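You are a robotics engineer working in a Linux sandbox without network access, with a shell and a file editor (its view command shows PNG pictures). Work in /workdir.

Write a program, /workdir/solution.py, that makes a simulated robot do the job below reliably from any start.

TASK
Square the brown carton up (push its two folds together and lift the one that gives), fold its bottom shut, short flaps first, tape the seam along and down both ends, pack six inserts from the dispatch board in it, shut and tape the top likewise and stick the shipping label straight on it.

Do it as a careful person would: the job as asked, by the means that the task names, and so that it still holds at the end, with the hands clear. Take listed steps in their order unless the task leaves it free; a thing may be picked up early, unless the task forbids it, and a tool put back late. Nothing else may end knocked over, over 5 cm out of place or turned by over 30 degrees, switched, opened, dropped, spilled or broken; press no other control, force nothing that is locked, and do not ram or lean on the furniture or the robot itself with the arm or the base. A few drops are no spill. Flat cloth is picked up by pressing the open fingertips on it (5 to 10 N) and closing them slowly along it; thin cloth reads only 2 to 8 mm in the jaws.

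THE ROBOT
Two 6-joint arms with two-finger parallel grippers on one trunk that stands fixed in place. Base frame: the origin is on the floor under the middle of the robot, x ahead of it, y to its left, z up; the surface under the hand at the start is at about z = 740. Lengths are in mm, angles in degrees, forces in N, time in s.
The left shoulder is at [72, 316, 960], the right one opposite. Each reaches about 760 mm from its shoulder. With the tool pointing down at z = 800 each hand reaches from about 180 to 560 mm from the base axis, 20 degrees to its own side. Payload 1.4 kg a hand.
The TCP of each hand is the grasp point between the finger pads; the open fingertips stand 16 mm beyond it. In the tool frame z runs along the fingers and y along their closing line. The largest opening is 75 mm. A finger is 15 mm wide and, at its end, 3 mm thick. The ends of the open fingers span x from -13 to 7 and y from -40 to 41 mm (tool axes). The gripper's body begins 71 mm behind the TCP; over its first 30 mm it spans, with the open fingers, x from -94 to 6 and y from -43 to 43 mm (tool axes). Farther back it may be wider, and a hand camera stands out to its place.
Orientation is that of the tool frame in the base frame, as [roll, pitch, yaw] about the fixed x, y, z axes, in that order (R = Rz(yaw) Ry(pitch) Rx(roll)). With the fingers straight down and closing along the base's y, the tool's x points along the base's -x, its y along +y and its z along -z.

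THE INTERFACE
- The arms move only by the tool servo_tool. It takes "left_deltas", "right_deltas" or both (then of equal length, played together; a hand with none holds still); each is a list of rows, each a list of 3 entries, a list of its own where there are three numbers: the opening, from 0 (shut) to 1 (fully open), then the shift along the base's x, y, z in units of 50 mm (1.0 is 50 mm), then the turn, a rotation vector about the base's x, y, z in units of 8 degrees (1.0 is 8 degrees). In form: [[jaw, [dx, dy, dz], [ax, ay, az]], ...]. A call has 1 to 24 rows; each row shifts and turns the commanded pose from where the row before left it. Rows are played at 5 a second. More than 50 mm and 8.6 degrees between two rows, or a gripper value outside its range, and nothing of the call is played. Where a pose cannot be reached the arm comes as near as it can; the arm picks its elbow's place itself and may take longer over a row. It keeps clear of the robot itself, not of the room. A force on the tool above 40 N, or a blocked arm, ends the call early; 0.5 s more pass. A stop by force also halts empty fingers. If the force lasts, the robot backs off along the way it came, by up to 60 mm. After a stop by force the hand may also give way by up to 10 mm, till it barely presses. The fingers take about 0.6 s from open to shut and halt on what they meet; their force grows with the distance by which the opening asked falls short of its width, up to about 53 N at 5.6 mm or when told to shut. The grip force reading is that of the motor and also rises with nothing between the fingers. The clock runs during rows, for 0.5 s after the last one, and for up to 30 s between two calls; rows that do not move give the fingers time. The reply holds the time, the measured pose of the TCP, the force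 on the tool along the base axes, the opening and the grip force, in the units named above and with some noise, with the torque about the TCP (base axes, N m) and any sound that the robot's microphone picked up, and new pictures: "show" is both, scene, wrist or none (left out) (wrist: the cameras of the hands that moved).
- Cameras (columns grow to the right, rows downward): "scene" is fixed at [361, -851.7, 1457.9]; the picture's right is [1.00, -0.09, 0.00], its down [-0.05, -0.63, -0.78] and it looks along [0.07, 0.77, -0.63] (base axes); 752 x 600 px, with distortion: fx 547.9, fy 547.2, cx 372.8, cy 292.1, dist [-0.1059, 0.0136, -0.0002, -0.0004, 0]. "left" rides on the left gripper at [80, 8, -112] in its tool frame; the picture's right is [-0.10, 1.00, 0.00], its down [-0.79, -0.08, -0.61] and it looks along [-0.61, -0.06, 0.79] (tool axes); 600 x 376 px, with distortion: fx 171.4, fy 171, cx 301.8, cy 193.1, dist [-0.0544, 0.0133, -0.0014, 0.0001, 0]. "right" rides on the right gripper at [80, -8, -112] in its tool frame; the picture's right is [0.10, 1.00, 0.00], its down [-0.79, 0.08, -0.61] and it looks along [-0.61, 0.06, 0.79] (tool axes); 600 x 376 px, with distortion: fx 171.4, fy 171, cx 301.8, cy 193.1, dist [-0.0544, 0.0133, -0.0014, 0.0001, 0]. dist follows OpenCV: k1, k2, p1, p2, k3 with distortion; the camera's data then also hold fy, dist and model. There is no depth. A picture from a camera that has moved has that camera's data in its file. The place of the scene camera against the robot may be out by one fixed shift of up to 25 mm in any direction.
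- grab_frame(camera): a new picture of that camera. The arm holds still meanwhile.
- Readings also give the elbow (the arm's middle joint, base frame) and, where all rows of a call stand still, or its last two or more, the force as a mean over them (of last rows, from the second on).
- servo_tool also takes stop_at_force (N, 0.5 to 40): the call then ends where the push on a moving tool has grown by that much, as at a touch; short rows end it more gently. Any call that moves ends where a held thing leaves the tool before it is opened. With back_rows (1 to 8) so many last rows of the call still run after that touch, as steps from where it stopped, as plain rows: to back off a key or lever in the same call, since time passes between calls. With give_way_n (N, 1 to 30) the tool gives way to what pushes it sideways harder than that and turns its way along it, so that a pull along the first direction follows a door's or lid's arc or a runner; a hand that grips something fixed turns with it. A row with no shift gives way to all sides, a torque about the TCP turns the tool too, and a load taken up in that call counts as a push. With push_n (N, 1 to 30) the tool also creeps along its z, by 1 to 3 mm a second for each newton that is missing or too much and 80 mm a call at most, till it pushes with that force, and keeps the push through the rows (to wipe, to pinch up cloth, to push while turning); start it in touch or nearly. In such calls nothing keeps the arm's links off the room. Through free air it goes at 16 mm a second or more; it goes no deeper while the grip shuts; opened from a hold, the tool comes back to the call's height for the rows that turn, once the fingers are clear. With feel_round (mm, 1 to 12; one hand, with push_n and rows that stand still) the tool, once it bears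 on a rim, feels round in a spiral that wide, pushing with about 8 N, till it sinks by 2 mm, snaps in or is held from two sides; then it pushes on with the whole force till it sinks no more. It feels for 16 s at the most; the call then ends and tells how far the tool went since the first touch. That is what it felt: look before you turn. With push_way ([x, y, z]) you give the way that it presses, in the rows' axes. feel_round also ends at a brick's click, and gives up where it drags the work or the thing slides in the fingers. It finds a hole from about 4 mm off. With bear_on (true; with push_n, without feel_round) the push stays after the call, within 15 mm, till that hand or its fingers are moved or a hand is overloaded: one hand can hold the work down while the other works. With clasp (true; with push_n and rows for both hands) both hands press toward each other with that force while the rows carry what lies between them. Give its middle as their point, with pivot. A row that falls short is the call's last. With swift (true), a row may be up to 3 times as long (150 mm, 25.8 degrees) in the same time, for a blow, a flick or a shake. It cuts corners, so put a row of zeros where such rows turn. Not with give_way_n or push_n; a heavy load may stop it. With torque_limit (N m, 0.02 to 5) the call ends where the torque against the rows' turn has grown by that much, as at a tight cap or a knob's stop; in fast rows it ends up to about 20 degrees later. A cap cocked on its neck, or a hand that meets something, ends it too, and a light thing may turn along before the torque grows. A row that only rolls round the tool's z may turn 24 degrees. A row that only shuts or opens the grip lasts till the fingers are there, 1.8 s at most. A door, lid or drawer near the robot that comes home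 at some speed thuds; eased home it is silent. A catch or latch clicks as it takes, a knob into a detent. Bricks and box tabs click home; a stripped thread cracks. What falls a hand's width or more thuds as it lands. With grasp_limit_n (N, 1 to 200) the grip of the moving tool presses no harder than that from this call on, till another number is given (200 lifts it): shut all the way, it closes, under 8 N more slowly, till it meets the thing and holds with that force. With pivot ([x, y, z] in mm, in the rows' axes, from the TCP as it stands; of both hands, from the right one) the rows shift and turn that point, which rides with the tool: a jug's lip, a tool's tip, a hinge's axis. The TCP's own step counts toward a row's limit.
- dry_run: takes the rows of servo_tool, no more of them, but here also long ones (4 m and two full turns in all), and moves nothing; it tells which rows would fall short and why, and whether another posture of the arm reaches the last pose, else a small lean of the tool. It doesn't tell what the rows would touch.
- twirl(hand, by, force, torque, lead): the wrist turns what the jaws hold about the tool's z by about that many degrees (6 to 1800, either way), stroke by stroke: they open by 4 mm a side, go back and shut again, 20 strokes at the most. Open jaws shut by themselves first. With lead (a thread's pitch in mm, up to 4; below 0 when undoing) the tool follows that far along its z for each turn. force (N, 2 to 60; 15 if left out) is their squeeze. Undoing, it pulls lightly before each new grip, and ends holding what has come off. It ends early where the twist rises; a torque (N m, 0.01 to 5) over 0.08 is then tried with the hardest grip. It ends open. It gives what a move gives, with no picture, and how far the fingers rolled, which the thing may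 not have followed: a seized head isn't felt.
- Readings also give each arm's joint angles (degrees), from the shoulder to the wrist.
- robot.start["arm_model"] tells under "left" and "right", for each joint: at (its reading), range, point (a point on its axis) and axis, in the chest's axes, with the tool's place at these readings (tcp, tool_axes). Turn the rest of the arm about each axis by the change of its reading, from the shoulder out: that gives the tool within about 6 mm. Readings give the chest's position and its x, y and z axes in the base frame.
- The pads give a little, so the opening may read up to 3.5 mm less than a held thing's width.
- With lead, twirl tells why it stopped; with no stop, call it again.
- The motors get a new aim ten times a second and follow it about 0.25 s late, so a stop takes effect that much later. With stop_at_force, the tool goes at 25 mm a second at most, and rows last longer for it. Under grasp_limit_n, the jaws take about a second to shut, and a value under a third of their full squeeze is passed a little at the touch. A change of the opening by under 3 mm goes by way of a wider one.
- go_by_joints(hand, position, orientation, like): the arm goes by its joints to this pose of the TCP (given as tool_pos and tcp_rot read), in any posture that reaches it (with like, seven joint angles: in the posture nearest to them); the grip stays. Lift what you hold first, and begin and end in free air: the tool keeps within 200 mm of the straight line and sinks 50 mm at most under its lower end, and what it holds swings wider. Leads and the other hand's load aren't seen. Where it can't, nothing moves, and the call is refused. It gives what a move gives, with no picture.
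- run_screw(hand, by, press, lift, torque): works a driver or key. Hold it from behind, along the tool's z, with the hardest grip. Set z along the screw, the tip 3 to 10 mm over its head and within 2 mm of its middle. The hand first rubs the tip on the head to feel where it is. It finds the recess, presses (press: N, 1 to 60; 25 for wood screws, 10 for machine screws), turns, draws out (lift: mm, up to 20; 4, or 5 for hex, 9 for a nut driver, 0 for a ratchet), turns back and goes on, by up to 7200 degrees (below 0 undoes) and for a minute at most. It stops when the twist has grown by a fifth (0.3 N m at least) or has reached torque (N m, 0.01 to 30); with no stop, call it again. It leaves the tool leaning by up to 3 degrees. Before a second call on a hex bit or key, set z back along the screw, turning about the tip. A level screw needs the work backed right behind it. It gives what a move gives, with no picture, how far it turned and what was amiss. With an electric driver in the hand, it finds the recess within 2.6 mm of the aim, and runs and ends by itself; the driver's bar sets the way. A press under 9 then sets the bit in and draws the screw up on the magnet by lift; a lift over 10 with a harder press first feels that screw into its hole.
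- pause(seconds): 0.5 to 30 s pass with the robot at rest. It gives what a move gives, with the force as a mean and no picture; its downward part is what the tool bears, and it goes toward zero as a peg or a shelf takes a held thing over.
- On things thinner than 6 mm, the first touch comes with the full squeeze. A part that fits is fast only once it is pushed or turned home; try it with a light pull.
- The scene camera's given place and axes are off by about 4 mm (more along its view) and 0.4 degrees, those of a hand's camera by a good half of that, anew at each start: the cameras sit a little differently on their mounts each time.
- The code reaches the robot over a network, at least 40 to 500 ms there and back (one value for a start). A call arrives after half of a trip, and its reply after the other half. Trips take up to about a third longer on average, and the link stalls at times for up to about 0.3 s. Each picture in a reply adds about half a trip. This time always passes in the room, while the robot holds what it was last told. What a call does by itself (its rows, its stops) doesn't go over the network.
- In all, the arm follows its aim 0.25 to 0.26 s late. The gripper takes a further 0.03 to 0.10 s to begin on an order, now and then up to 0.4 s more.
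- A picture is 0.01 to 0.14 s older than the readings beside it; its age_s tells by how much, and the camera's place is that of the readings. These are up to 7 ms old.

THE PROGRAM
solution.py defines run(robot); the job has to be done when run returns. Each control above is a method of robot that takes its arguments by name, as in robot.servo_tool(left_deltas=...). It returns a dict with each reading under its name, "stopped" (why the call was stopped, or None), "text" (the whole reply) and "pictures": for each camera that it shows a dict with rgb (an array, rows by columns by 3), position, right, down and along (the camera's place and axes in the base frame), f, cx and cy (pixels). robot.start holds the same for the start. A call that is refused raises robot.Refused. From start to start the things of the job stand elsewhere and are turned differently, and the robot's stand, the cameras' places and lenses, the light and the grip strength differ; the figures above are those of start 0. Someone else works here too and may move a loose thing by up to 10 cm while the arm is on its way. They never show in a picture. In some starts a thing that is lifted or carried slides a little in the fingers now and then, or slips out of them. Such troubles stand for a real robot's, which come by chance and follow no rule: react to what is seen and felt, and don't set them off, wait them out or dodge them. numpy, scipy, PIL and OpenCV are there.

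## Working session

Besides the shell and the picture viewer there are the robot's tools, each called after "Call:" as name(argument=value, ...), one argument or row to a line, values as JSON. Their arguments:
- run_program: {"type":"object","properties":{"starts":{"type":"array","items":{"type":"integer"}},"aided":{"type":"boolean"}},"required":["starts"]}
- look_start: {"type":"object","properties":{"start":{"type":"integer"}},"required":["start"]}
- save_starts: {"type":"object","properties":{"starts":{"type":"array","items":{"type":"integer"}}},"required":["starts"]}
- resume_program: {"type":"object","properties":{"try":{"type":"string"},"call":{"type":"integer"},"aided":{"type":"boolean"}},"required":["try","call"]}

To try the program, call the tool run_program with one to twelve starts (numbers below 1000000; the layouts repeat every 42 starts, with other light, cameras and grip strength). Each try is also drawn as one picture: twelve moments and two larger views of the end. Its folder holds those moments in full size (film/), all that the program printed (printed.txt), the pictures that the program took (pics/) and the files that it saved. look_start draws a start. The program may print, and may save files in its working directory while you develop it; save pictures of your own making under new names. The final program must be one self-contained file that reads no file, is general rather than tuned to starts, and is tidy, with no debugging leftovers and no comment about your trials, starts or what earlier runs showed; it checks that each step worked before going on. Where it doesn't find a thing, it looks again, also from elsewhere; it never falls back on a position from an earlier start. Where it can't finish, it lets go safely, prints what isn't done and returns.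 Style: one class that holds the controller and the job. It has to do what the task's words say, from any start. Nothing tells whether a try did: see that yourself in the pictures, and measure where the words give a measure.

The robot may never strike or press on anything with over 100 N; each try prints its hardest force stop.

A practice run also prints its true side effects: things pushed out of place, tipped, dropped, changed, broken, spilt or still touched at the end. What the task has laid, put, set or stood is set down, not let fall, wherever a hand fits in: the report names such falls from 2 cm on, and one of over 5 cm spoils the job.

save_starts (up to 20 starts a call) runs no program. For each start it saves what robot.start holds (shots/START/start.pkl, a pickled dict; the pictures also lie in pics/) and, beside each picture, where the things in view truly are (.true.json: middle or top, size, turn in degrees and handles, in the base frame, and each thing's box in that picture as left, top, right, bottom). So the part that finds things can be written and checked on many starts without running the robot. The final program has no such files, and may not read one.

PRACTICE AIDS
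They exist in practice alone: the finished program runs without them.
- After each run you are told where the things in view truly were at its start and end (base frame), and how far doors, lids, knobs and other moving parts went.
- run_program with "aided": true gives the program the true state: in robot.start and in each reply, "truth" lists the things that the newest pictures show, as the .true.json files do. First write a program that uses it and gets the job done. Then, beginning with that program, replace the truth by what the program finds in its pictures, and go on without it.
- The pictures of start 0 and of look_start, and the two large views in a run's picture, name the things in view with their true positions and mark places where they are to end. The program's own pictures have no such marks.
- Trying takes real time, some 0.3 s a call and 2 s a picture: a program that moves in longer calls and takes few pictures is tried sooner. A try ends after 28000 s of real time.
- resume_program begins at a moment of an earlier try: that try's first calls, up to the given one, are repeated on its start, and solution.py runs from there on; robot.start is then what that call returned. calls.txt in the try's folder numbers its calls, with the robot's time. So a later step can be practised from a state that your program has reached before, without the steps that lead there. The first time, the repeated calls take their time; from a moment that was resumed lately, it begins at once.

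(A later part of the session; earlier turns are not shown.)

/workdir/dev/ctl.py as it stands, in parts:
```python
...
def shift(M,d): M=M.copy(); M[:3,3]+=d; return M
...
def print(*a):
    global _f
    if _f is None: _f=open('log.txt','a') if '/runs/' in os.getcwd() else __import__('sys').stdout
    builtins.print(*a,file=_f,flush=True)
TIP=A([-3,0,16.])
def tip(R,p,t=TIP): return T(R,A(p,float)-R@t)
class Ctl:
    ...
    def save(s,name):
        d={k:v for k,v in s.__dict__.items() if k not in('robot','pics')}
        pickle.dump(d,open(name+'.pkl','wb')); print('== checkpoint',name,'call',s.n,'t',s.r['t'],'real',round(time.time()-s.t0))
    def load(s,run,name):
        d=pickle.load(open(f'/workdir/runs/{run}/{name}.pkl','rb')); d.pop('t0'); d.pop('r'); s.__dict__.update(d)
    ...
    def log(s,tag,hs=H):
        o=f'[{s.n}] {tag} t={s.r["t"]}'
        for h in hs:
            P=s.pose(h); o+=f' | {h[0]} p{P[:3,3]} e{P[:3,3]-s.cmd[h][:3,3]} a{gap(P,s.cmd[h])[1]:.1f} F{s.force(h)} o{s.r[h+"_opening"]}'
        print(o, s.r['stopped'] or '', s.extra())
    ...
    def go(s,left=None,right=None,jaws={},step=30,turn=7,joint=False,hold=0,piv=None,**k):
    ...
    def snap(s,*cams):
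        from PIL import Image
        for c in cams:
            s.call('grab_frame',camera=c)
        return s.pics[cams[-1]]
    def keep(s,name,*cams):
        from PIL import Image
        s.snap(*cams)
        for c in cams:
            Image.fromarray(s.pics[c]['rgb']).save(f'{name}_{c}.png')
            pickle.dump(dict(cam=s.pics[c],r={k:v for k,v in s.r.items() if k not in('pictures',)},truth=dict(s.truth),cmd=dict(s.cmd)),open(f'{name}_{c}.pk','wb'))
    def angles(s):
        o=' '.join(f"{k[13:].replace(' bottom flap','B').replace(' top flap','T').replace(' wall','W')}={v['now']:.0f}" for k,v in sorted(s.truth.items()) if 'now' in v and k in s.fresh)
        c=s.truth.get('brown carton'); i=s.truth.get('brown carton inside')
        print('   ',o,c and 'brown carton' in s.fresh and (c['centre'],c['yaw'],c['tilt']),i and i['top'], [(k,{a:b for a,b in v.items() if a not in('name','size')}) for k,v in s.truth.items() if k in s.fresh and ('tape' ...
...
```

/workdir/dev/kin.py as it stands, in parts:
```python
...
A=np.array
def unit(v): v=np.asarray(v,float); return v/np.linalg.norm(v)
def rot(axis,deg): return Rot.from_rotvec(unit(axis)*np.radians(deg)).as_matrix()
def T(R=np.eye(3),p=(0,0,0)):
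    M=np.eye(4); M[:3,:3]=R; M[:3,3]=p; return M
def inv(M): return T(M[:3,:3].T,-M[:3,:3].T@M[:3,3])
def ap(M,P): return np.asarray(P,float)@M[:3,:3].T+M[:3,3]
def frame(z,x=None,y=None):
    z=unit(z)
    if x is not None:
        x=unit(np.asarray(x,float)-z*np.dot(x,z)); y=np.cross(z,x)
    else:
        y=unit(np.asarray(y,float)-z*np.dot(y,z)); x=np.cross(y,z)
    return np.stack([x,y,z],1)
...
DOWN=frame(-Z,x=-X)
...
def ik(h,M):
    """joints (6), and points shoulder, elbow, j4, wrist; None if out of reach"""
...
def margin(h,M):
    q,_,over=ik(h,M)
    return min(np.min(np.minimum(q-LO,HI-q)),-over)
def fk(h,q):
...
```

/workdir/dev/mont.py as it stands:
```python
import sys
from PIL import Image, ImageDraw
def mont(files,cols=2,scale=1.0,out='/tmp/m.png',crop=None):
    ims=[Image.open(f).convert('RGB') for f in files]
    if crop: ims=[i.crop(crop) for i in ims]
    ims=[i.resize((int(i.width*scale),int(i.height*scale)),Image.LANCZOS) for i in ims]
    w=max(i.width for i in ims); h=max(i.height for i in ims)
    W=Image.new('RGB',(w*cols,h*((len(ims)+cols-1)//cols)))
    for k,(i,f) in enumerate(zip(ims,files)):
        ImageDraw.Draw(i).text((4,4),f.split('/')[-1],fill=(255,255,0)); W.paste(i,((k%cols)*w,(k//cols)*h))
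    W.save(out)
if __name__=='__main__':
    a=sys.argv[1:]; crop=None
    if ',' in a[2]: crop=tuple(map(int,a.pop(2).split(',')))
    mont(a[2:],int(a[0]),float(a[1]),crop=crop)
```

```bash
cd /workdir/runs/008_start0; sed -E 's/(back|front|left|right)[BTW]=-?[0-9]+ ?//g; s/\| l p[^|]*\|/|/' log.txt | cut -c1-260; python3 ../../dev/mont.py 3 1.0 c_right.png e_right.png g400_right.png h_right.png f_left.png h_left.png; cp /tmp/m.png /tmp/m2.png; python3 ../../dev/mont.py 3 1.5 150,130,550,500 e_scene.png g400_scene.png h_scene.png
```

```text
[2] pre t=5.2 | r p[ 363.6 -379.8  822.1] e[ 1.3 -2.3  4.1] a0.4 F[-1.1 -0.8  1.1] o60.0  
[4] at t=8.0 | r p[ 378.2 -380.2  771.7] e[ 0.9 -2.7  3.7] a0.5 F[-0.1 -1.1  2.2] o60.0  
[7] shut t=10.8 | r p[ 380.8 -377.9  772.4] e[ 3.5 -0.4  4.4] a0.9 F[-1.  -0.5  3.4] o21.9  
    ([429.0, 29.0, 742.0], -92.0, 0) [384.0, 30.0, 828.0] [('blue tape gun', {'centre': [434.0, -349.0, 778.0], 'yaw': 13.0, 'tilt': 3, 'foot_top_z': [745.0, 812.0], 'handles': [[347.0, -387.0, 778.0]]})]
[9] lift t=14.2 | r p[ 356.2 -373.9  886.4] e[-21.1   3.6 -26.6] a6.3 F[ 0.2  0.5 -7.2] o21.9  
    ([429.0, 29.0, 742.0], -92.0, 0) [384.0, 30.0, 828.0] [('blue tape gun', {'centre': [408.0, -345.0, 883.0], 'yaw': 13.0, 'tilt': 6, 'foot_top_z': [837.0, 930.0], 'handles': [[322.0, -383.0, 894.0]]})]
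== checkpoint lifted call 11 t 14.2 real 33
[12] over t=19.0 | r p[ 376.8 -193.   989.5] e[ -4.8  -7.  -23.5] a7.4 F[-2.3 -1.2 -3.7] o21.9  
    ([429.0, 29.0, 742.0], -92.0, 0) [384.0, 30.0, 828.0] [('blue tape gun', {'centre': [424.0, -196.0, 965.0], 'yaw': -2.0, 'tilt': 86, 'foot_top_z': [812.0, 1117.0], 'handles': [[344.0, -195.0, 1016.0]]})]
== checkpoint over call 15 t 19.0 real 49
[16] z790 t=23.4 | r p[ 380.8 -192.9  936.7] e[ -0.8  -6.9 -16.3] a6.9 F[-0.6 -1.6 -1.7] o21.9  
    ([429.0, 29.0, 742.0], -92.0, 0) [384.0, 30.0, 828.0] [('blue tape gun', {'centre': [428.0, -196.0, 912.0], 'yaw': -2.0, 'tilt': 86, 'foot_top_z': [761.0, 1064.0], 'handles': [[347.0, -195.0, 963.0]]})]
[18] z775 t=25.3 | r p[ 381.3 -192.9  922.8] e[ -0.3  -6.9 -15.2] a6.5 F[-0.1 -1.5 -1.3] o21.9  
    ([429.0, 29.0, 742.0], -92.0, 0) [384.0, 30.0, 828.0] [('blue tape gun', {'centre': [429.0, -196.0, 899.0], 'yaw': -2.0, 'tilt': 86, 'foot_top_z': [747.0, 1050.0], 'handles': [[348.0, -195.0, 949.0]]})]
[20] z765 t=27.2 | r p[ 383.9 -191.8  917.9] e[  2.3  -5.8 -10.1] a4.8 F[-0.1 -1.4 -0.5] o21.9  
    ([429.0, 29.0, 742.0], -92.0, 0) [384.0, 30.0, 828.0] [('blue tape gun', {'centre': [432.0, -194.0, 896.0], 'yaw': -1.0, 'tilt': 87, 'foot_top_z': [747.0, 1044.0], 'handles': [[350.0, -194.0, 943.0]]})]
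[22] z755 t=29.1 | r p[ 385.1 -191.   913.8] e[ 3.5 -5.  -4.2] a3.1 F[-0.3 -1.   0.4] o21.9  
    ([429.0, 29.0, 742.0], -92.0, 0) [384.0, 30.0, 828.0] [('blue tape gun', {'centre': [434.0, -192.0, 893.0], 'yaw': 1.0, 'tilt': 87, 'foot_top_z': [747.0, 1040.0], 'handles': [[350.0, -194.0, 939.0]]})]
[24] z745 t=31.1 | r p[ 386.5 -190.1  909.4] e[ 4.9 -4.1  1.4] a2.0 F[-0.5 -0.5  1.7] o21.9  
    ([429.0, 29.0, 742.0], -92.0, 0) [384.0, 30.0, 828.0] [('blue tape gun', {'centre': [436.0, -190.0, 891.0], 'yaw': 2.0, 'tilt': 88, 'foot_top_z': [747.0, 1034.0], 'handles': [[351.0, -194.0, 933.0]]})]
[29] x470 t=35.1 | r p[ 358.5 -186.1  905.4] e[ 6.9 -0.1 -2.6] a2.3 F[ 3.3 -0.2 -2. ] o21.9  
    ([429.0, 28.0, 742.0], -92.0, 0) [384.0, 30.0, 828.0] [('blue tape gun', {'centre': [408.0, -183.0, 889.0], 'yaw': 4.0, 'tilt': 88, 'foot_top_z': [748.0, 1029.0], 'handles': [[322.0, -189.0, 929.0]]})]
[33] x440 t=38.8 | r p[ 329.3 -186.4  905.4] e[ 7.7 -0.4 -2.6] a2.6 F[ 3.2  0.2 -2. ] o21.9  
    ([429.0, 28.0, 742.0], -92.0, 0) [384.0, 30.0, 828.0] [('blue tape gun', {'centre': [379.0, -183.0, 888.0], 'yaw': 3.0, 'tilt': 88, 'foot_top_z': [748.0, 1029.0], 'handles': [[293.0, -188.0, 928.0]]})]
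[37] x400 t=42.9 | r p[ 289.2 -188.8  905.3] e[ 7.6 -2.8 -2.7] a2.8 F[ 3.2 -0.3 -2.4] o21.9  
    ([429.0, 28.0, 742.0], -92.0, 0) [384.0, 30.0, 828.0] [('blue tape gun', {'centre': [340.0, -185.0, 888.0], 'yaw': 3.0, 'tilt': 87, 'foot_top_z': [748.0, 1029.0], 'handles': [[254.0, -190.0, 928.0]]})]
== checkpoint rolled call 40 t 42.9 real 116
[41] up t=47.6 | r p[ 254.  -185.3  963.5] e[ -7.6   0.7 -19.5] a6.4 F[ 0.3  1.9 -6.4] o21.9  
    ([429.0, 28.0, 742.0], -92.0, 0) [384.0, 29.0, 828.0] [('blue tape gun', {'centre': [302.0, -183.0, 938.0], 'yaw': 3.0, 'tilt': 89, 'foot_top_z': [787.0, 1089.0], 'handles': [[222.0, -187.0, 990.0]]})]
```

View /tmp/m2.png

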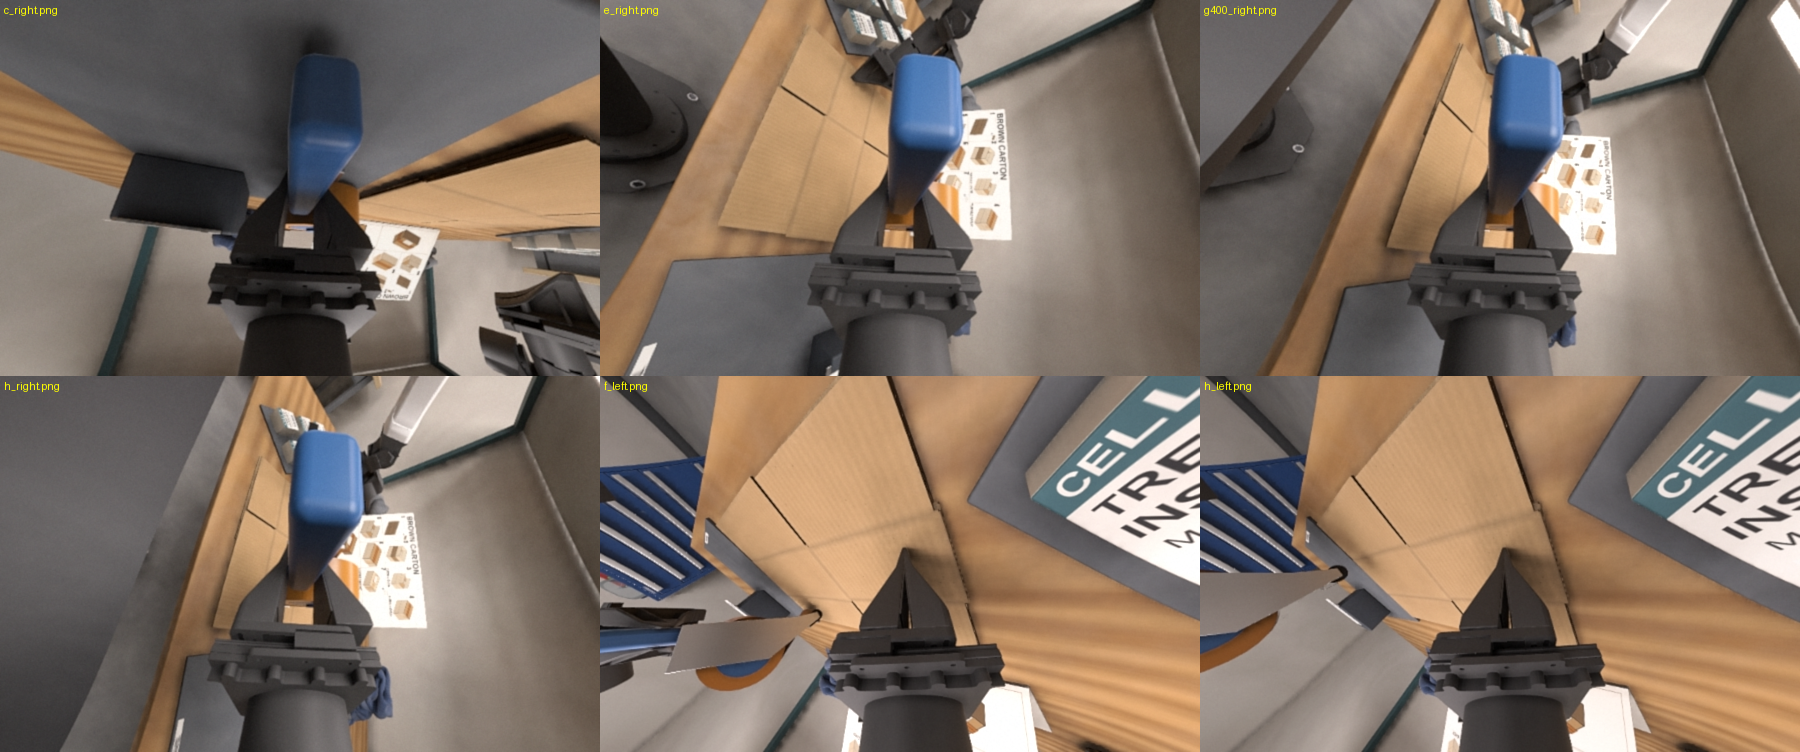

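View /tmp/m.png

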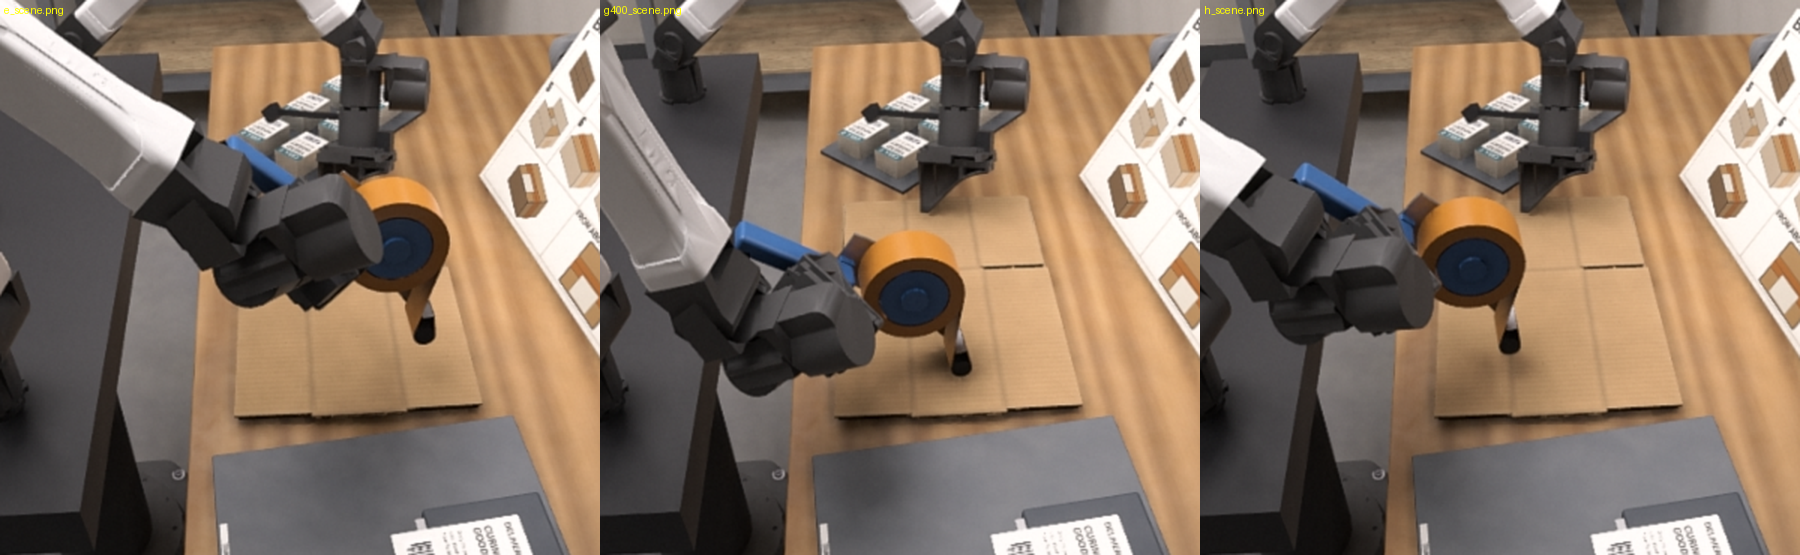

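```bash
cd /workdir/dev; cat >> ctl.py <<'EOF'
KP=A([80,80,80,10,10,10.])
def jac(h,q,pt):
    P0=ap(fk(h,q),pt)
    return np.stack([(ap(fk(h,q+0.01*e),pt)-P0)/np.radians(0.01)/1000 for e in np.eye(6)],1)
def bias(h,M,loads):
    """command that holds the tool at M while it exerts these forces (tool point, base force)"""
    q=ik(h,M)[0]; tau=sum(jac(h,q,pt).T@A(F,float) for pt,F in loads)
    return fk(h,q+np.degrees(tau/KP))
EOF
cd /workdir; cat > solution.py <<'EOF'
import sys; sys.path.insert(0,'/workdir/dev')
from ctl import *
ROLLER=A([141,-50,0.])
def grasp(tg,x=-58): return T(rot(Y,-(90-tg))@DOWN,[x,-18.5,-4])
GR=grasp(55)
def gun(p,d,th):
    d=unit(d); t=np.radians(th); gx=-np.cos(t)*d-np.sin(t)*Z
    R=frame(np.cross(Z,d),x=gx); return T(R,A(p,float)-R@ROLLER)
def run(robot):
    c=Ctl(robot); c.load('008_start0','over')
    def G(x,z,th,F=(0,0,0),y=-190): return bias('right',gun([x,y,z],-X,th)@GR,[(ap(inv(GR),[20,0,0]),[0,0,4]),(ap(inv(GR),ROLLER),F)])
    c.go(right=G(520,780,45),step=15,hold=1); c.log('near'); c.snap('right'); c.angles()
    for f in [5,10,15]:
        c.go(right=G(520,770,45,[0,0,-f]),step=8,hold=2); c.log(f'f{f}'); c.snap('right'); c.angles()
    c.go(right=[G(x,770,45,[-2,0,-15]) for x in (480,440,400)],step=8,hold=2); c.log(f'roll'); c.keep(f'a','right','scene','left'); c.angles()
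    c.go(right=G(400,800,45),step=8,hold=2); c.log(f'up'); c.keep(f'b','scene','left'); c.angles()
    c.save('up')
    for th,y in [(25,-120),(70,-60)]:
        c.go(right=G(530,800,th,y=y),step=20); c.go(right=G(530,770,th,[0,0,-10],y),step=8,hold=2); c.log(f'th{th}')
        c.go(right=[G(x,770,th,[-2,0,-10],y) for x in (480,430)],step=8,hold=2); c.log(f'roll')
        c.go(right=G(430,800,th,y=y),step=8,hold=2); c.log(f'up'); c.keep(f'c{th}','scene','left'); c.angles()
EOF
```

```text
(no output)
```

Call:
resume_program(
  try="008_start0",
  call=15,
  aided=true,
)

```text
start 0: the program ran to its end; ended at 70 s after 27 calls; force stops 0; side effects: pk carton left is still touched; pk gun is still touched; picture: runs/009_start0/film.png
truly, at the start (base frame, mm): brown carton middle [429.0, 29.0, 742.0], turned -92.0 degrees; insert middle [388.0, 241.0, 765.0], turned 134.0 degrees; brown carton inside top [384.0, 30.0, 828.0], turned -92.0 degrees; insert middle [330.0, 299.0, 765.0], turned 136.0 degrees; insert middle [474.0, 443.0, 765.0], turned 133.0 degrees; insert middle [460.0, 313.0, 765.0], turned 135.0 degrees; insert middle [402.0, 371.0, 765.0], turned 137.0 degrees; insert middle [532.0, 386.0, 765.0], turned 136.0 degrees; shipping label middle [485.0, -489.0, 823.0], turned -86.0 degrees; brown carton front bottom flap middle [335.0, 32.0, 742.0], turned to 0.0 degrees (shut 90.0, open 0.0); brown carton left bottom flap middle [340.0, 67.0, 749.0], turned to 0.0 degrees (shut 90.0, open 0.0); brown carton back bottom flap middle [330.0, -138.0, 752.0], turned to 0.0 degrees (shut 90.0, open 0.0); brown carton right bottom flap middle [333.0, -173.0, 745.0], turned to -0.0 degrees (shut 90.0, open 0.0); brown carton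 left wall middle [430.0, 64.0, 749.0], turned to 2.0 degrees (shut 90.0, open 0.0); brown carton back wall middle [424.0, -141.0, 752.0], turned to 178.0 degrees (shut 90.0, open 0.0); brown carton right wall middle [423.0, -176.0, 745.0], turned to 2.0 degrees (shut 90.0, open 0.0)
truly, at the end (base frame, mm): brown carton middle [429.0, 28.0, 742.0], turned -92.0 degrees; insert middle [388.0, 241.0, 765.0], turned 134.0 degrees; brown carton inside top [384.0, 29.0, 828.0], turned -92.0 degrees; insert middle [330.0, 299.0, 765.0], turned 136.0 degrees; insert middle [474.0, 443.0, 765.0], turned 133.0 degrees; insert middle [460.0, 313.0, 765.0], turned 135.0 degrees; insert middle [402.0, 371.0, 765.0], turned 137.0 degrees; shipping label middle [485.0, -489.0, 823.0], turned -86.0 degrees; brown carton left wall middle [430.0, 63.0, 749.0], turned to 2.0 degrees (shut 90.0, open 0.0); blue tape gun middle [444.0, -57.0, 930.0], turned 8.0 degrees; brown carton left bottom flap middle [340.0, 65.0, 748.0], turned to 0.0 degrees (shut 90.0, open 0.0); brown carton front bottom flap middle [335.0, 30.0, 742.0], turned to 0.1 degrees (shut 90.0, open 0.0); brown carton left top flap middle [520.0, 60.0, 749.0], turned to 0.0 degrees (shut 90.0, open 0.0); brown carton front top flap middle [523.0, 25.0, 742.0], turned to 0.0 degrees (shut 90.0, open 0.0); dispatch board middle [434.0, 345.0, 744.0], turned 135.0 degrees; brown carton back wall middle [424.0, -142.0, 752.0], turned to 178.0 degrees (shut 90.0, open 0.0)
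truly, parts that move: brown carton front bottom flap turns from 90 (shut) to 0 (open) degrees: 0 at the start, 0 to 0.1 on the way, 0.1 at the end; brown carton left bottom flap turns from 90 (shut) to 0 (open) degrees: 0 at the start, 0 to 0 on the way, 0 at the end; brown carton back bottom flap turns from 90 (shut) to 0 (open) degrees: 0 at the start, 0 to 0 on the way, 0 at the end; brown carton right bottom flap turns from 90 (shut) to 0 (open) degrees: -0 at the start, -0 to -0 on the way, 0 at the end; brown carton left wall turns from 90 (shut) to 0 (open) degrees: 2 at the start, 2 to 2 on the way, 2 at the end; brown carton back wall turns from 90 (shut) to 0 (open) degrees: 178 at the start, 178 to 178 on the way, 178 at the end; brown carton right wall turns from 90 (shut) to 0 (open) degrees: 2 at the start, 2 to 2 on the way, 2 at the end; brown carton left top flap turns from 90 (shut) to 0 (open) degrees: 0 at the start, 0 to 0 on the way, 0 at the end
```

```bash
cd /workdir/runs/009_start0; sed -E 's/(back|front|left|right)[BTW]=-?[0-9]+ ?//g; s/\| l p[^|]*\|/|/' log.txt | cut -c1-260; python3 ../../dev/mont.py 4 1.2 150,130,550,500 a_scene.png b_scene.png c25_scene.png c70_scene.png
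```

```text
[16] near t=22.0 | r p[ 406.7 -191.7  945.2] e[  1.7  -7.4 -17.5] a7.7 F[ 0.1 -1.5 -2.6] o21.9  
    ([429.0, 29.0, 742.0], -92.0, 0) [384.0, 30.0, 828.0] [('blue tape gun', {'centre': [456.0, -193.0, 926.0], 'yaw': 1.0, 'tilt': 87, 'foot_top_z': [781.0, 1070.0], 'handles': [[371.0, -196.0, 969.0]]})]
[18] f5 t=24.6 | r p[ 397.2 -189.8  922.1] e[-0.4 -3.7 -3.2] a1.9 F[ 0.3 -1.6  0. ] o21.9  
    ([429.0, 29.0, 742.0], -92.0, 0) [384.0, 30.0, 828.0] [('blue tape gun', {'centre': [444.0, -191.0, 898.0], 'yaw': 2.0, 'tilt': 89, 'foot_top_z': [748.0, 1049.0], 'handles': [[364.0, -193.0, 949.0]]})]
[20] f10 t=26.9 | r p[ 397.  -189.8  920.2] e[11.2 -1.8 21.8] a8.6 F[-1.  -1.5  5.2] o21.9  
    ([429.0, 29.0, 742.0], -92.0, 0) [384.0, 30.0, 828.0] [('blue tape gun', {'centre': [444.0, -191.0, 898.0], 'yaw': 2.0, 'tilt': 89, 'foot_top_z': [747.0, 1048.0], 'handles': [[364.0, -193.0, 948.0]]})]
[22] f15 t=29.2 | r p[ 396.3 -190.3  917.3] e[26.6 -0.1 44.5] a18.0 F[-1.3 -0.8  9.3] o21.9  
    ([429.0, 29.0, 742.0], -92.0, 0) [384.0, 30.0, 828.0] [('blue tape gun', {'centre': [444.0, -190.0, 897.0], 'yaw': 2.0, 'tilt': 89, 'foot_top_z': [747.0, 1047.0], 'handles': [[363.0, -193.0, 947.0]]})]
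[24] roll t=34.1 | r p[ 273.8 -185.5  917.9] e[31.6 -0.5 34.1] a19.3 F[2.9 1.  7. ] o21.9  
    ([429.0, 29.0, 742.0], -92.0, 0) [384.0, 30.0, 828.0] [('blue tape gun', {'centre': [322.0, -182.0, 898.0], 'yaw': 3.0, 'tilt': 90, 'foot_top_z': [748.0, 1047.0], 'handles': [[241.0, -186.0, 948.0]]})]
[28] up t=39.7 | r p[ 276.4 -185.7  949.5] e[ -8.   -1.1 -29.9] a9.6 F[-0.   0.4 -6.5] o21.9  
    ([429.0, 28.0, 742.0], -92.0, 0) [384.0, 30.0, 828.0] [('blue tape gun', {'centre': [325.0, -184.0, 926.0], 'yaw': 2.0, 'tilt': 89, 'foot_top_z': [778.0, 1074.0], 'handles': [[243.0, -188.0, 974.0]]})]
== checkpoint up call 30 t 39.7 real 48
[32] th25 t=46.5 | r p[ 354.8 -118.9  871.7] e[14.1  1.6 32.1] a14.7 F[-1.8 -1.2  6.2] o21.9  
UNREACHABLE right [  8.9  42.3 180.8 -93.9  42.6 101.3] -456.6471248092746
[33] roll t=49.6 | r p[ 281.6 -118.2  869.8] e[47.8  1.2 25.6] a16.2 F[ 4.1 -2.   5.5] o21.9  ['right hand out of reach, approached as far as the arm can: row 12 (row 12: joint 3 at its end (1 is at the shoulder); short by 11.0 mm and 0.0 degrees)']
UNREACHABLE right [  8.6  13.1 179.6 -88.5  41.8  94.7] -451.5958288641136
[34] up t=53.1 | r p[ 283.3 -116.2  906.2] e[ 16.   -2.4 -24.8] a9.3 F[-0.8 -0.9 -7.6] o21.9  
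    ([429.0, 28.0, 742.0], -92.0, 0) [384.0, 29.0, 828.0] [('blue tape gun', {'centre': [336.0, -113.0, 899.0], 'yaw': 4.0, 'tilt': 88, 'foot_top_z': [787.0, 1012.0], 'handles': [[243.0, -120.0, 916.0]]})]
[38] th70 t=61.2 | r p[513.5 -61.8 956.8] e[31.4  2.1 29.5] a4.7 F[-0.4 -1.4  5.2] o21.9  
[39] roll t=65.6 | r p[414.5 -58.3 956.5] e[47.3  5.6 29.8] a11.0 F[ 4.2 -1.2  6. ] o21.9  
[40] up t=69.4 | r p[413.5 -57.9 975.6] e[ 18.3  -6.5 -47.2] a9.7 F[ 0.3 -0.4 -7. ] o21.9  
    ([429.0, 28.0, 742.0], -92.0, 0) [384.0, 29.0, 828.0] [('blue tape gun', {'centre': [444.0, -57.0, 930.0], 'yaw': 8.0, 'tilt': 91, 'foot_top_z': [763.0, 1096.0], 'handles': [[392.0, -63.0, 1009.0]]})]
```

View /tmp/m.png

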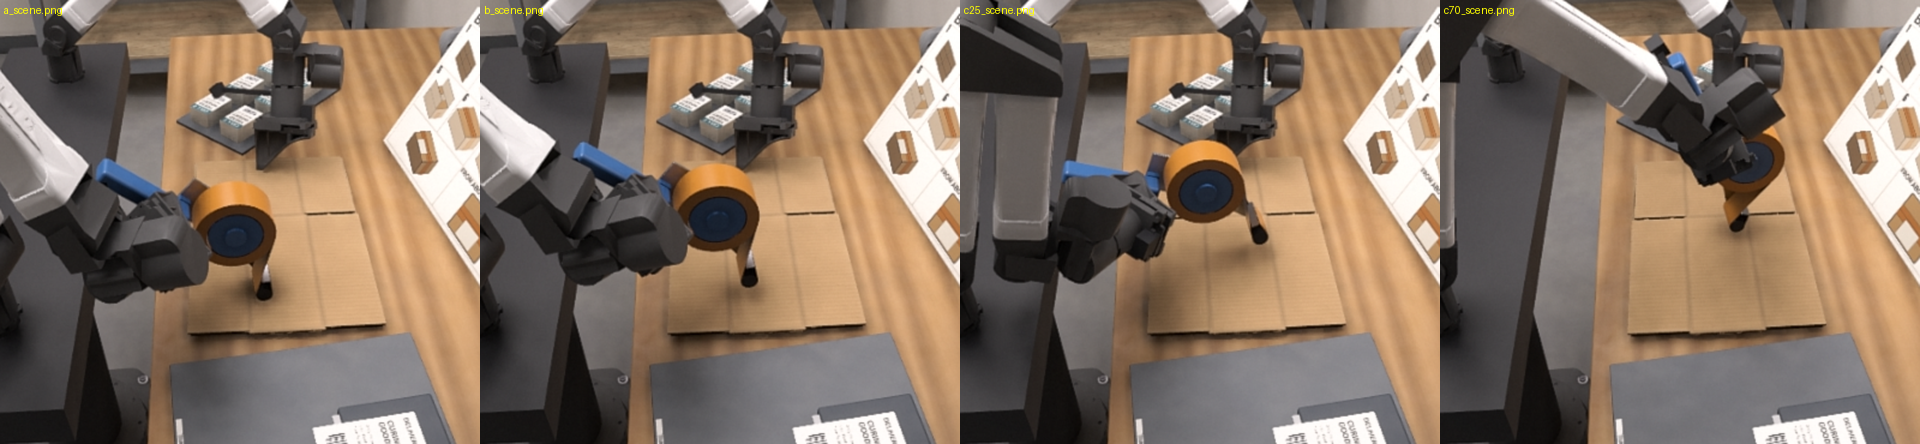

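```bash
cd /workdir; cat > solution.py <<'EOF'
import sys; sys.path.insert(0,'/workdir/dev')
from ctl import *
SG={'left':1,'right':-1}
def side(h,beta,pitch,yaw=0):
    """hand leaning outward by beta, camera outermost, its neutral direction pitch below the horizontal"""
    s=SG[h]; b=np.radians(beta); u=rot(Y,pitch)@X
    return rot(Z,yaw)@frame(np.cos(b)*u-s*np.sin(b)*Y,x=s*Y)
def clasp(h,cen,yaw,pitch,out,F=0,beta=55):
    Yc=rot(Z,yaw)@Y*SG[h]
    M=tip(side(h,beta,pitch,yaw),A(cen,float)+Yc*(120+out))
    return bias(h,M,[(TIP,-Yc*F+Z*(0.7 if F else 0))])
def both(f): return dict(left=f('left'),right=f('right'))
def run(robot):
    c=Ctl(robot); c.load('007_start0','rel160')
    cen=A([436,-24,835.]); yaw=-2
    c.go(**both(lambda h:clasp(h,cen+[0,0,90],yaw,30,50)),joint=True,jaws=dict(left=.75,right=.75))
    c.go(**both(lambda h:clasp(h,cen,yaw,30,25)),hold=1); c.log('beside'); c.keep('a','scene','left')
    c.go(**both(lambda h:clasp(h,cen,yaw,30,0,7)),step=6,hold=2); c.log('clasped'); c.snap('scene'); c.angles()
    c.go(**both(lambda h:[clasp(h,cen+[0,0,z],yaw,30+p,0,7) for z,p in [(30,0),(70,20),(85,45),(85,90)]]),step=15,turn=4,hold=1); c.log('turned'); c.keep('b','scene'); c.angles()
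    cen=A([420,-24,875.])
    c.go(**both(lambda h:clasp(h,cen+[-7,0,-12],yaw,120,0,7)),step=8,hold=1); c.log('down'); c.snap('scene'); c.angles()
    c.go(**both(lambda h:clasp(h,cen+[-7,0,-5],yaw,120,30)),step=8,hold=1); c.log('released'); c.keep('c','scene','left'); c.angles()
    c.save('stood')
EOF
python3 -c "
from solution import *
for cx in [340,420,480]:
  for z,p in [(835,30),(920,75),(920,120),(863,120),(800,120)]:
    print(cx,z,p,*[(ik(h,M:=clasp(h,[cx,-24,z],0,p,0,7))[0],round(margin(h,M))) for h in H])
"
```

```text
340 835 30 (array([  27.4,   36.4,  172.1, -102.8,   53.3,  -75.3]), -15) (array([ 12.1,  35.7, 175.8, -99.5,  38.9, -82.5]), -12)
340 920 75 (array([ 19.2,  -7.7, 135.9,  12.8,  37.4, -64.3]), 35) (array([  8.5,  -7.9, 134.6,  27.3,  31.5, -78.8]), 30)
340 920 120 (array([ 14. ,  25.7,  97.3,  66.4,  24.8, -68. ]), 22) (array([  6.4,  27.6,  95.8,  79.4,  26.8, -82. ]), 9)
340 863 120 (array([ 14. ,  30.9, 103.3,  55. ,  24.8, -68. ]), 23) (array([  6.4,  32.9, 101.7,  68.1,  26.8, -82. ]), 20)
340 800 120 (array([ 14. ,  39.1, 106.8,  43.3,  24.8, -68. ]), 23) (array([  6.4,  41.1, 104.9,  56.7,  26.8, -82. ]), 25)
420 835 30 (array([ 19.8,  32.2, 155.6, -79.3,  45.8, -78.7]), 9) (array([  9. ,  30.2, 158. , -74.4,  35.6, -84.7]), 14)
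420 920 75 (array([ 15.4,   9.6, 117.6,  18.5,  34.8, -69.6]), 33) (array([  7.1,   9.7, 116.4,  30.3,  30.8, -81.4]), 29)
420 920 120 (array([ 12.1,  44.6,  66.9,  82.1,  25.2, -72.3]), 6) (array([  5.8,  46.3,  65.1,  92.8,  27.2, -83.5]), -5)
420 863 120 (array([ 12.1,  48. ,  74.1,  71.4,  25.2, -72.3]), 17) (array([  5.8,  49.7,  72.2,  82.2,  27.2, -83.5]), 6)
420 800 120 (array([ 12.1,  54.2,  77.9,  61.4,  25.2, -72.3]), 23) (array([  5.8,  55.9,  75.9,  72.3,  27.2, -83.5]), 16)
480 835 30 (array([ 16.7,  35. , 141.9, -67.1,  42.5, -80.4]), 21) (array([  7.9,  33.4, 143.9, -62.6,  34.3, -85.7]), 25)
480 920 75 (array([ 13.6,  21.8, 101.3,  25. ,  33.7, -72.4]), 32) (array([  6.6,  22.1, 100.1,  35.5,  30.4, -82.7]), 28)
480 920 120 (array([ 11.2,  72.8,  13.9, 109.2,  25.5, -74.7]), -21) (array([  5.6,  73.4,  13.9, 117.7,  27.4, -84.3]), -30)
480 863 120 (array([ 11.2,  67.9,  36.5,  91.4,  25.5, -74.7]), -3) (array([  5.6,  70.7,  31.9, 102.3,  27.4, -84.3]), -14)
480 800 120 (array([ 11.2,  71.3,  43.9,  80.4,  25.5, -74.7]), 8) (array([  5.6,  73.8,  40.1,  91. ,  27.4, -84.3]), -3)
```

```bash
cd /workdir; python3 - <<'EOF'
s=open('solution.py').read()
s=s.replace("clasp(h,cen+[0,0,z],yaw,30+p,0,7) for z,p","clasp(h,cen+[-p*0.5,0,z],yaw,30+p,0,7) for z,p").replace("cen=A([420,-24,875.])","cen=A([395,-24,875.])")
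s+='''    t=c.truth['brown carton inside']; cx,cy=t['top'][:2]; yaw=(t['yaw']+180)%180-90; print(t)
    def flap(h,a,r=65,off=0):
        s=SG[h]; a=np.radians(a); y=118-r*np.sin(a)+off*np.cos(a); z=926+r*np.cos(a)+off*np.sin(a)
        return tip(side(h,32,70,yaw),A([cx,cy,0])+rot(Z,yaw)@[0,s*y,z])
    c.go(**both(lambda h:[shift(c.cmd[h],[0,30*SG[h],60]),flap(h,0,65,35)]),jaws=dict(left=0,right=0)); c.log('at flaps'); c.keep('d','scene','left'); c.angles()
    for top in [60,95,120,145]:
        c.go(**both(lambda h:[flap(h,a,60) for a in range(0,top+1,5)]),step=12,hold=1); c.log(f'fold {top}'); c.keep(f'e{top}','scene','left'); c.angles()
        c.go(**both(lambda h:[flap(h,a,60) for a in range(top,0,-15)]),step=22,hold=1); c.log(f'rel {top}'); c.keep(f'f{top}','scene','left'); c.angles()
    c.save('short')
'''
open('solution.py','w').write(s)
EOF
echo 'cd /workdir/runs; d=$(ls -d */ | tail -1); cd $d; echo $d; cat printed.txt | tail -20; cut -c1-${1:-250} log.txt' > dev/lg; chmod +x dev/lg
```

```text
(no output)
```

Call:
resume_program(
  try="007_start0",
  call=82,
  aided=true,
)

```text
start 0: the program ran to its end; ended at 174 s after 43 calls; force stops 0; side effects: pk goods was pushed out of place; picture: runs/010_start0/film.png
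truly, at the start (base frame, mm): brown carton middle [429.0, 29.0, 742.0], turned -92.0 degrees; insert middle [388.0, 241.0, 765.0], turned 134.0 degrees; brown carton inside top [384.0, 30.0, 828.0], turned -92.0 degrees; insert middle [330.0, 299.0, 765.0], turned 136.0 degrees; insert middle [474.0, 443.0, 765.0], turned 133.0 degrees; insert middle [460.0, 313.0, 765.0], turned 135.0 degrees; insert middle [402.0, 371.0, 765.0], turned 137.0 degrees; insert middle [532.0, 386.0, 765.0], turned 136.0 degrees; shipping label middle [485.0, -489.0, 823.0], turned -86.0 degrees; brown carton front bottom flap middle [335.0, 32.0, 742.0], turned to 0.0 degrees (shut 90.0, open 0.0); brown carton left bottom flap middle [340.0, 67.0, 749.0], turned to 0.0 degrees (shut 90.0, open 0.0); brown carton back bottom flap middle [330.0, -138.0, 752.0], turned to 0.0 degrees (shut 90.0, open 0.0); brown carton right bottom flap middle [333.0, -173.0, 745.0], turned to -0.0 degrees (shut 90.0, open 0.0); brown carton left wall middle [430.0, 64.0, 749.0], turned to 2.0 degrees (shut 90.0, open 0.0); brown carton back wall middle [424.0, -141.0, 752.0], turned to 178.0 degrees (shut 90.0, open 0.0); brown carton right wall middle [423.0, -176.0, 745.0], turned to 2.0 degrees (shut 90.0, open 0.0)
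truly, at the end (base frame, mm): brown carton middle [360.0, 163.0, 742.0], turned -78.0 degrees; insert middle [338.0, 339.0, 765.0], turned 113.0 degrees; brown carton inside top [317.0, 154.0, 828.0], turned -78.0 degrees; insert middle [305.0, 414.0, 765.0], turned 115.0 degrees; insert middle [492.0, 496.0, 765.0], turned 111.0 degrees; insert middle [525.0, 421.0, 765.0], turned 114.0 degrees; shipping label middle [485.0, -489.0, 823.0], turned -86.0 degrees; brown carton back wall middle [391.0, 18.0, 828.0], turned to 151.0 degrees (shut 90.0, open 0.0); brown carton back top flap middle [483.0, 38.0, 828.0], turned to 0.0 degrees (shut 90.0, open 0.0); brown carton left wall middle [351.0, 209.0, 787.0], turned to 29.0 degrees (shut 90.0, open 0.0); brown carton back bottom flap middle [300.0, -2.0, 828.0], turned to 0.0 degrees (shut 90.0, open 0.0); brown carton right wall middle [401.0, -28.0, 783.0], turned to 29.0 degrees (shut 90.0, open 0.0); brown carton left top flap middle [438.0, 228.0, 787.0], turned to -0.2 degrees (shut 90.0, open 0.0); brown carton right bottom flap middle [313.0, -46.0, 783.0], turned to 0.2 degrees (shut 90.0, open 0.0); brown carton front top flap middle [452.0, 183.0, 742.0], turned to 0.9 degrees (shut 90.0, open 0.0); brown carton left bottom flap middle [263.0, 190.0, 787.0], turned to 0.0 degrees (shut 90.0, open 0.0)
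truly, parts that move: brown carton front bottom flap turns from 90 (shut) to 0 (open) degrees: 0 at the start, 0 to 0.1 on the way, 0.1 at the end; brown carton left bottom flap turns from 90 (shut) to 0 (open) degrees: 0 at the start, 0 to 0 on the way, 0 at the end; brown carton back bottom flap turns from 90 (shut) to 0 (open) degrees: 0 at the start, 0 to 0 on the way, 0 at the end; brown carton right bottom flap turns from 90 (shut) to 0 (open) degrees: -0 at the start, -0 to 0.3 on the way, 0.2 at the end; brown carton left wall turns from 90 (shut) to 0 (open) degrees: 2 at the start, 2 to 135 on the way, 29 at the end; brown carton back wall turns from 90 (shut) to 0 (open) degrees: 178 at the start, 45 to 178 on the way, 151 at the end; brown carton right wall turns from 90 (shut) to 0 (open) degrees: 2 at the start, 2 to 135 on the way, 29 at the end; brown carton left top flap turns from 90 (shut) to 0 (open) degrees: 0 at the start, -0.3 to 0.2 on the way, -0.2 at the end
```

```bash
cd /workdir; dev/lg | sed "s/\[('blue tape.*//"; cd runs/010_start0; python3 ../../dev/mont.py 3 1.3 130,30,580,430 a_scene.png b_scene.png c_scene.png e95_scene.png e145_scene.png f145_scene.png
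```

```text
010_start0/
[84] beside t=110.4 | l p[435.8 135.8 840. ] e[ 0.  -0.1  1.6] a0.5 F[1.  0.3 2.4] o56.4 | r p[ 423.9 -185.1  839.6] e[-0.7 -1.6  1.2] a0.5 F[ 0.9 -2.5  1.8] o56.4  
[87] clasped t=114.5 | l p[435.2 115.7 845. ] e[12.6 30.7 -7.7] a7.8 F[-2.2 10.5  2.5] o56.4 | r p[ 427.2 -165.2  845.1] e[ 12.  -31.6  -5.8] a8.1 F[ -0.8 -10.4   2.6] o56.4  
    backB=0 backT=0 backW=89 leftB=0 leftT=0 leftW=91 rightB=-0 rightT=-0 rightW=91 ([444.0, -26.0, 742.0], -91.0, 0) [391.0, -28.0, 828.0] []
[90] turned t=122.3 | l p[403.8 111.9 947. ] e[ 5.7 24.7  7.7] a5.1 F[-3.8  7.8  4.6] o56.1 | r p[ 388.9 -169.6  935.1] e[ -2.4 -33.   -3.7] a7.3 F[-5.7 -9.2  1.7] o56.4  
    backB=0 backT=0 backW=92 frontB=0 frontT=6 leftB=0 leftT=0 leftW=88 rightB=0 rightT=-0 rightW=88 ([336.0, -25.0, 820.0], -89.0, 39) [357.0, -24.0, 915.0] 
[92] down t=125.5 | l p[399.  109.1 892.3] e[ 3.2 21.8  9.7] a4.7 F[0.7 9.  6. ] o56.1 | r p[ 393.1 -161.5  882.5] e[  4.2 -24.7   0.6] a5.5 F[-0.6 -8.8  2.4] o56.4  
    backB=0 backT=0 backW=114 frontB=0 frontT=4 leftB=0 leftT=-0 leftW=66 rightB=0 rightT=2 rightW=66 ([397.0, 2.0, 765.0], -91.0, 10) [357.0, -24.0, 915.0] 
[94] released t=128.2 | l p[398.1 135.8 881.6] e[ 1.  -4.8  5.8] a1.2 F[-5.  -1.1 -1. ] o56.4 | r p[ 386.1 -183.6  880.5] e[0.5 5.2 4.7] a1.0 F[-3.   1.3  0.4] o56.4  
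    backB=0 backT=0 backW=104 frontB=0 frontT=1 leftB=0 leftT=-0 leftW=76 rightB=0 rightT=1 rightW=76 ([402.0, 6.0, 742.0], -93.0, 0) [357.0, 8.0, 828.0] 
== checkpoint stood call 96 t 128.2 real 46
{'name': 'brown carton inside', 'top': [357.0, 8.0, 828.0], 'size': [228.0, 158.0], 'yaw': -93.0}
UNREACHABLE left [  2.9  41.4  72.4  95.1  34.5 -88.6] -65.96917001010019
UNREACHABLE right [ -4.7  38.2  78.3  96.7  36.4 -94. ] -79.73810123643966
[97] at flaps t=130.5 | l p[396.2 155.9 900.6] e[  34.7  -16.1 -101.7] a56.4 F[ 0.5 -0.6 -2.2] o0.0 | r p[ 384.9 -199.2  899. ] e[  40.6  -43.6 -103.3] a56.0 F[-0.6  1.  -2.5] o0.0  ['right hand out of reach, approached as far as the arm can: row 2 (
    backB=0 backT=0 backW=104 frontB=0 frontT=1 leftB=0 leftT=-0 leftW=76 rightB=0 rightT=1 rightW=76 ([402.0, 6.0, 742.0], -93.0, 0) [357.0, 8.0, 828.0] 
[100] fold 60 t=135.5 | l p[394.4 111.6 894.9] e[ 37.5  26.4 -72.4] a56.8 F[ 4.4 17.8 11. ] o0.0 | r p[ 403.7 -161.7  866. ] e[  54.8  -93.  -101.3] a50.4 F[  2.8 -18.5   3.8] o0.0  
    backB=0 backT=0 backW=106 frontB=0 leftB=0 leftT=-0 leftW=74 rightB=0 rightT=1 rightW=74 ([410.0, 14.0, 742.0], -88.0, 0) [357.0, 8.0, 828.0] 
[103] rel 60 t=138.6 | l p[390.5 117.6 900.2] e[ 31.7  -4.  -95. ] a54.3 F[-3.5  1.6 -0.8] o0.0 | r p[ 384.5 -163.1  885.7] e[  37.5  -58.  -109.5] a53.9 F[-2.9 -0.3 -1.8] o0.0  
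    backB=0 backT=0 backW=107 frontB=0 leftB=0 leftT=-0 leftW=73 rightB=0 rightT=1 rightW=73 ([397.0, 15.0, 748.0], -89.0, 3) [357.0, 8.0, 828.0] 
[106] fold 95 t=144.8 | l p[379.5 100.4 860.5] e[ 23.   23.  -71.5] a59.3 F[-2.1 14.2  5.7] o0.0 | r p[ 421.9 -165.3  826.4] e[  72.6 -104.4 -105.6] a45.9 F[  3.4 -18.1   2.1] o0.0  
    backB=0 backW=144 frontB=0 leftB=0 leftT=-0 leftW=36 rightB=0 rightT=1 rightW=36 ([386.0, 86.0, 752.0], -78.0, 5) [340.0, 84.0, 838.0] []
[109] rel 95 t=148.3 | l p[390.3 121.4 896.5] e[  30.9  -10.4 -100.5] a56.2 F[-0.3  0.  -2.8] o0.0 | r p[ 384.4 -165.4  887.1] e[  38.   -50.  -109.9] a55.5 F[-0.6  0.8 -1.8] o0.0  
    backB=0 backT=0 backW=124 frontB=0 leftB=0 leftT=-0 leftW=56 rightB=0 rightT=1 rightW=56 ([392.0, 75.0, 742.0], -85.0, 0) [348.0, 71.0, 828.0] []
[113] fold 120 t=156.1 | l p[394.6  67.7 835.9] e[ 37.7 -17.5 -71.4] a55.1 F[-0.1 -0.8  3.1] o0.0 | r p[ 400.1 -126.3  819. ] e[ 51.2 -57.6 -88.3] a51.4 F[ 1.2 -3.3  2.3] o0.0  
    backB=0 backT=0 backW=154 frontB=0 leftW=26 rightB=0 rightT=1 rightW=26 ([364.0, 162.0, 742.0], -77.0, 0) [320.0, 152.0, 828.0] []
[116] rel 120 t=159.7 | l p[389.6 107.5 895.1] e[  30.8  -14.1 -100.1] a57.3 F[ 0.  -0.4 -1.8] o0.0 | r p[ 385.1 -152.   888.9] e[  38.1  -46.9 -106.3] a56.2 F[ 0.3  0.1 -1.7] o0.0  
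    backB=0 backT=0 backW=145 leftB=0 leftT=-0 leftW=35 rightB=0 rightT=1 rightW=35 ([362.0, 160.0, 742.0], -78.0, 0) [319.0, 151.0, 828.0] []
[120] fold 145 t=168.7 | l p[399.   84.7 813.6] e[ 41.1 -18.  -74.5] a54.3 F[-0.5  0.2  1.3] o0.0 | r p[ 399.9 -133.7  802.8] e[ 51.9 -47.4 -85.3] a52.0 F[1.6 0.  2. ] o0.0  
    backB=0 backT=0 backW=162 frontB=0 leftB=0 leftT=-0 leftW=18 rightB=0 rightT=1 rightW=18 ([361.0, 163.0, 742.0], -78.0, 0) [318.0, 154.0, 828.0] []
[123] rel 145 t=172.7 | l p[391.5 111.  897.3] e[ 32.4 -15.7 -99. ] a57.3 F[-1.6 -0.8 -2.2] o0.0 | r p[ 384.1 -156.7  890.1] e[  37.4  -46.5 -106.2] a56.4 F[-0.1  1.2 -2. ] o0.0  
    backB=0 backT=0 backW=151 leftB=0 leftT=-0 leftW=29 rightB=0 rightT=1 rightW=29 ([360.0, 163.0, 742.0], -78.0, 0) [317.0, 154.0, 828.0] []
== checkpoint short call 125 t 172.7 real 139
```

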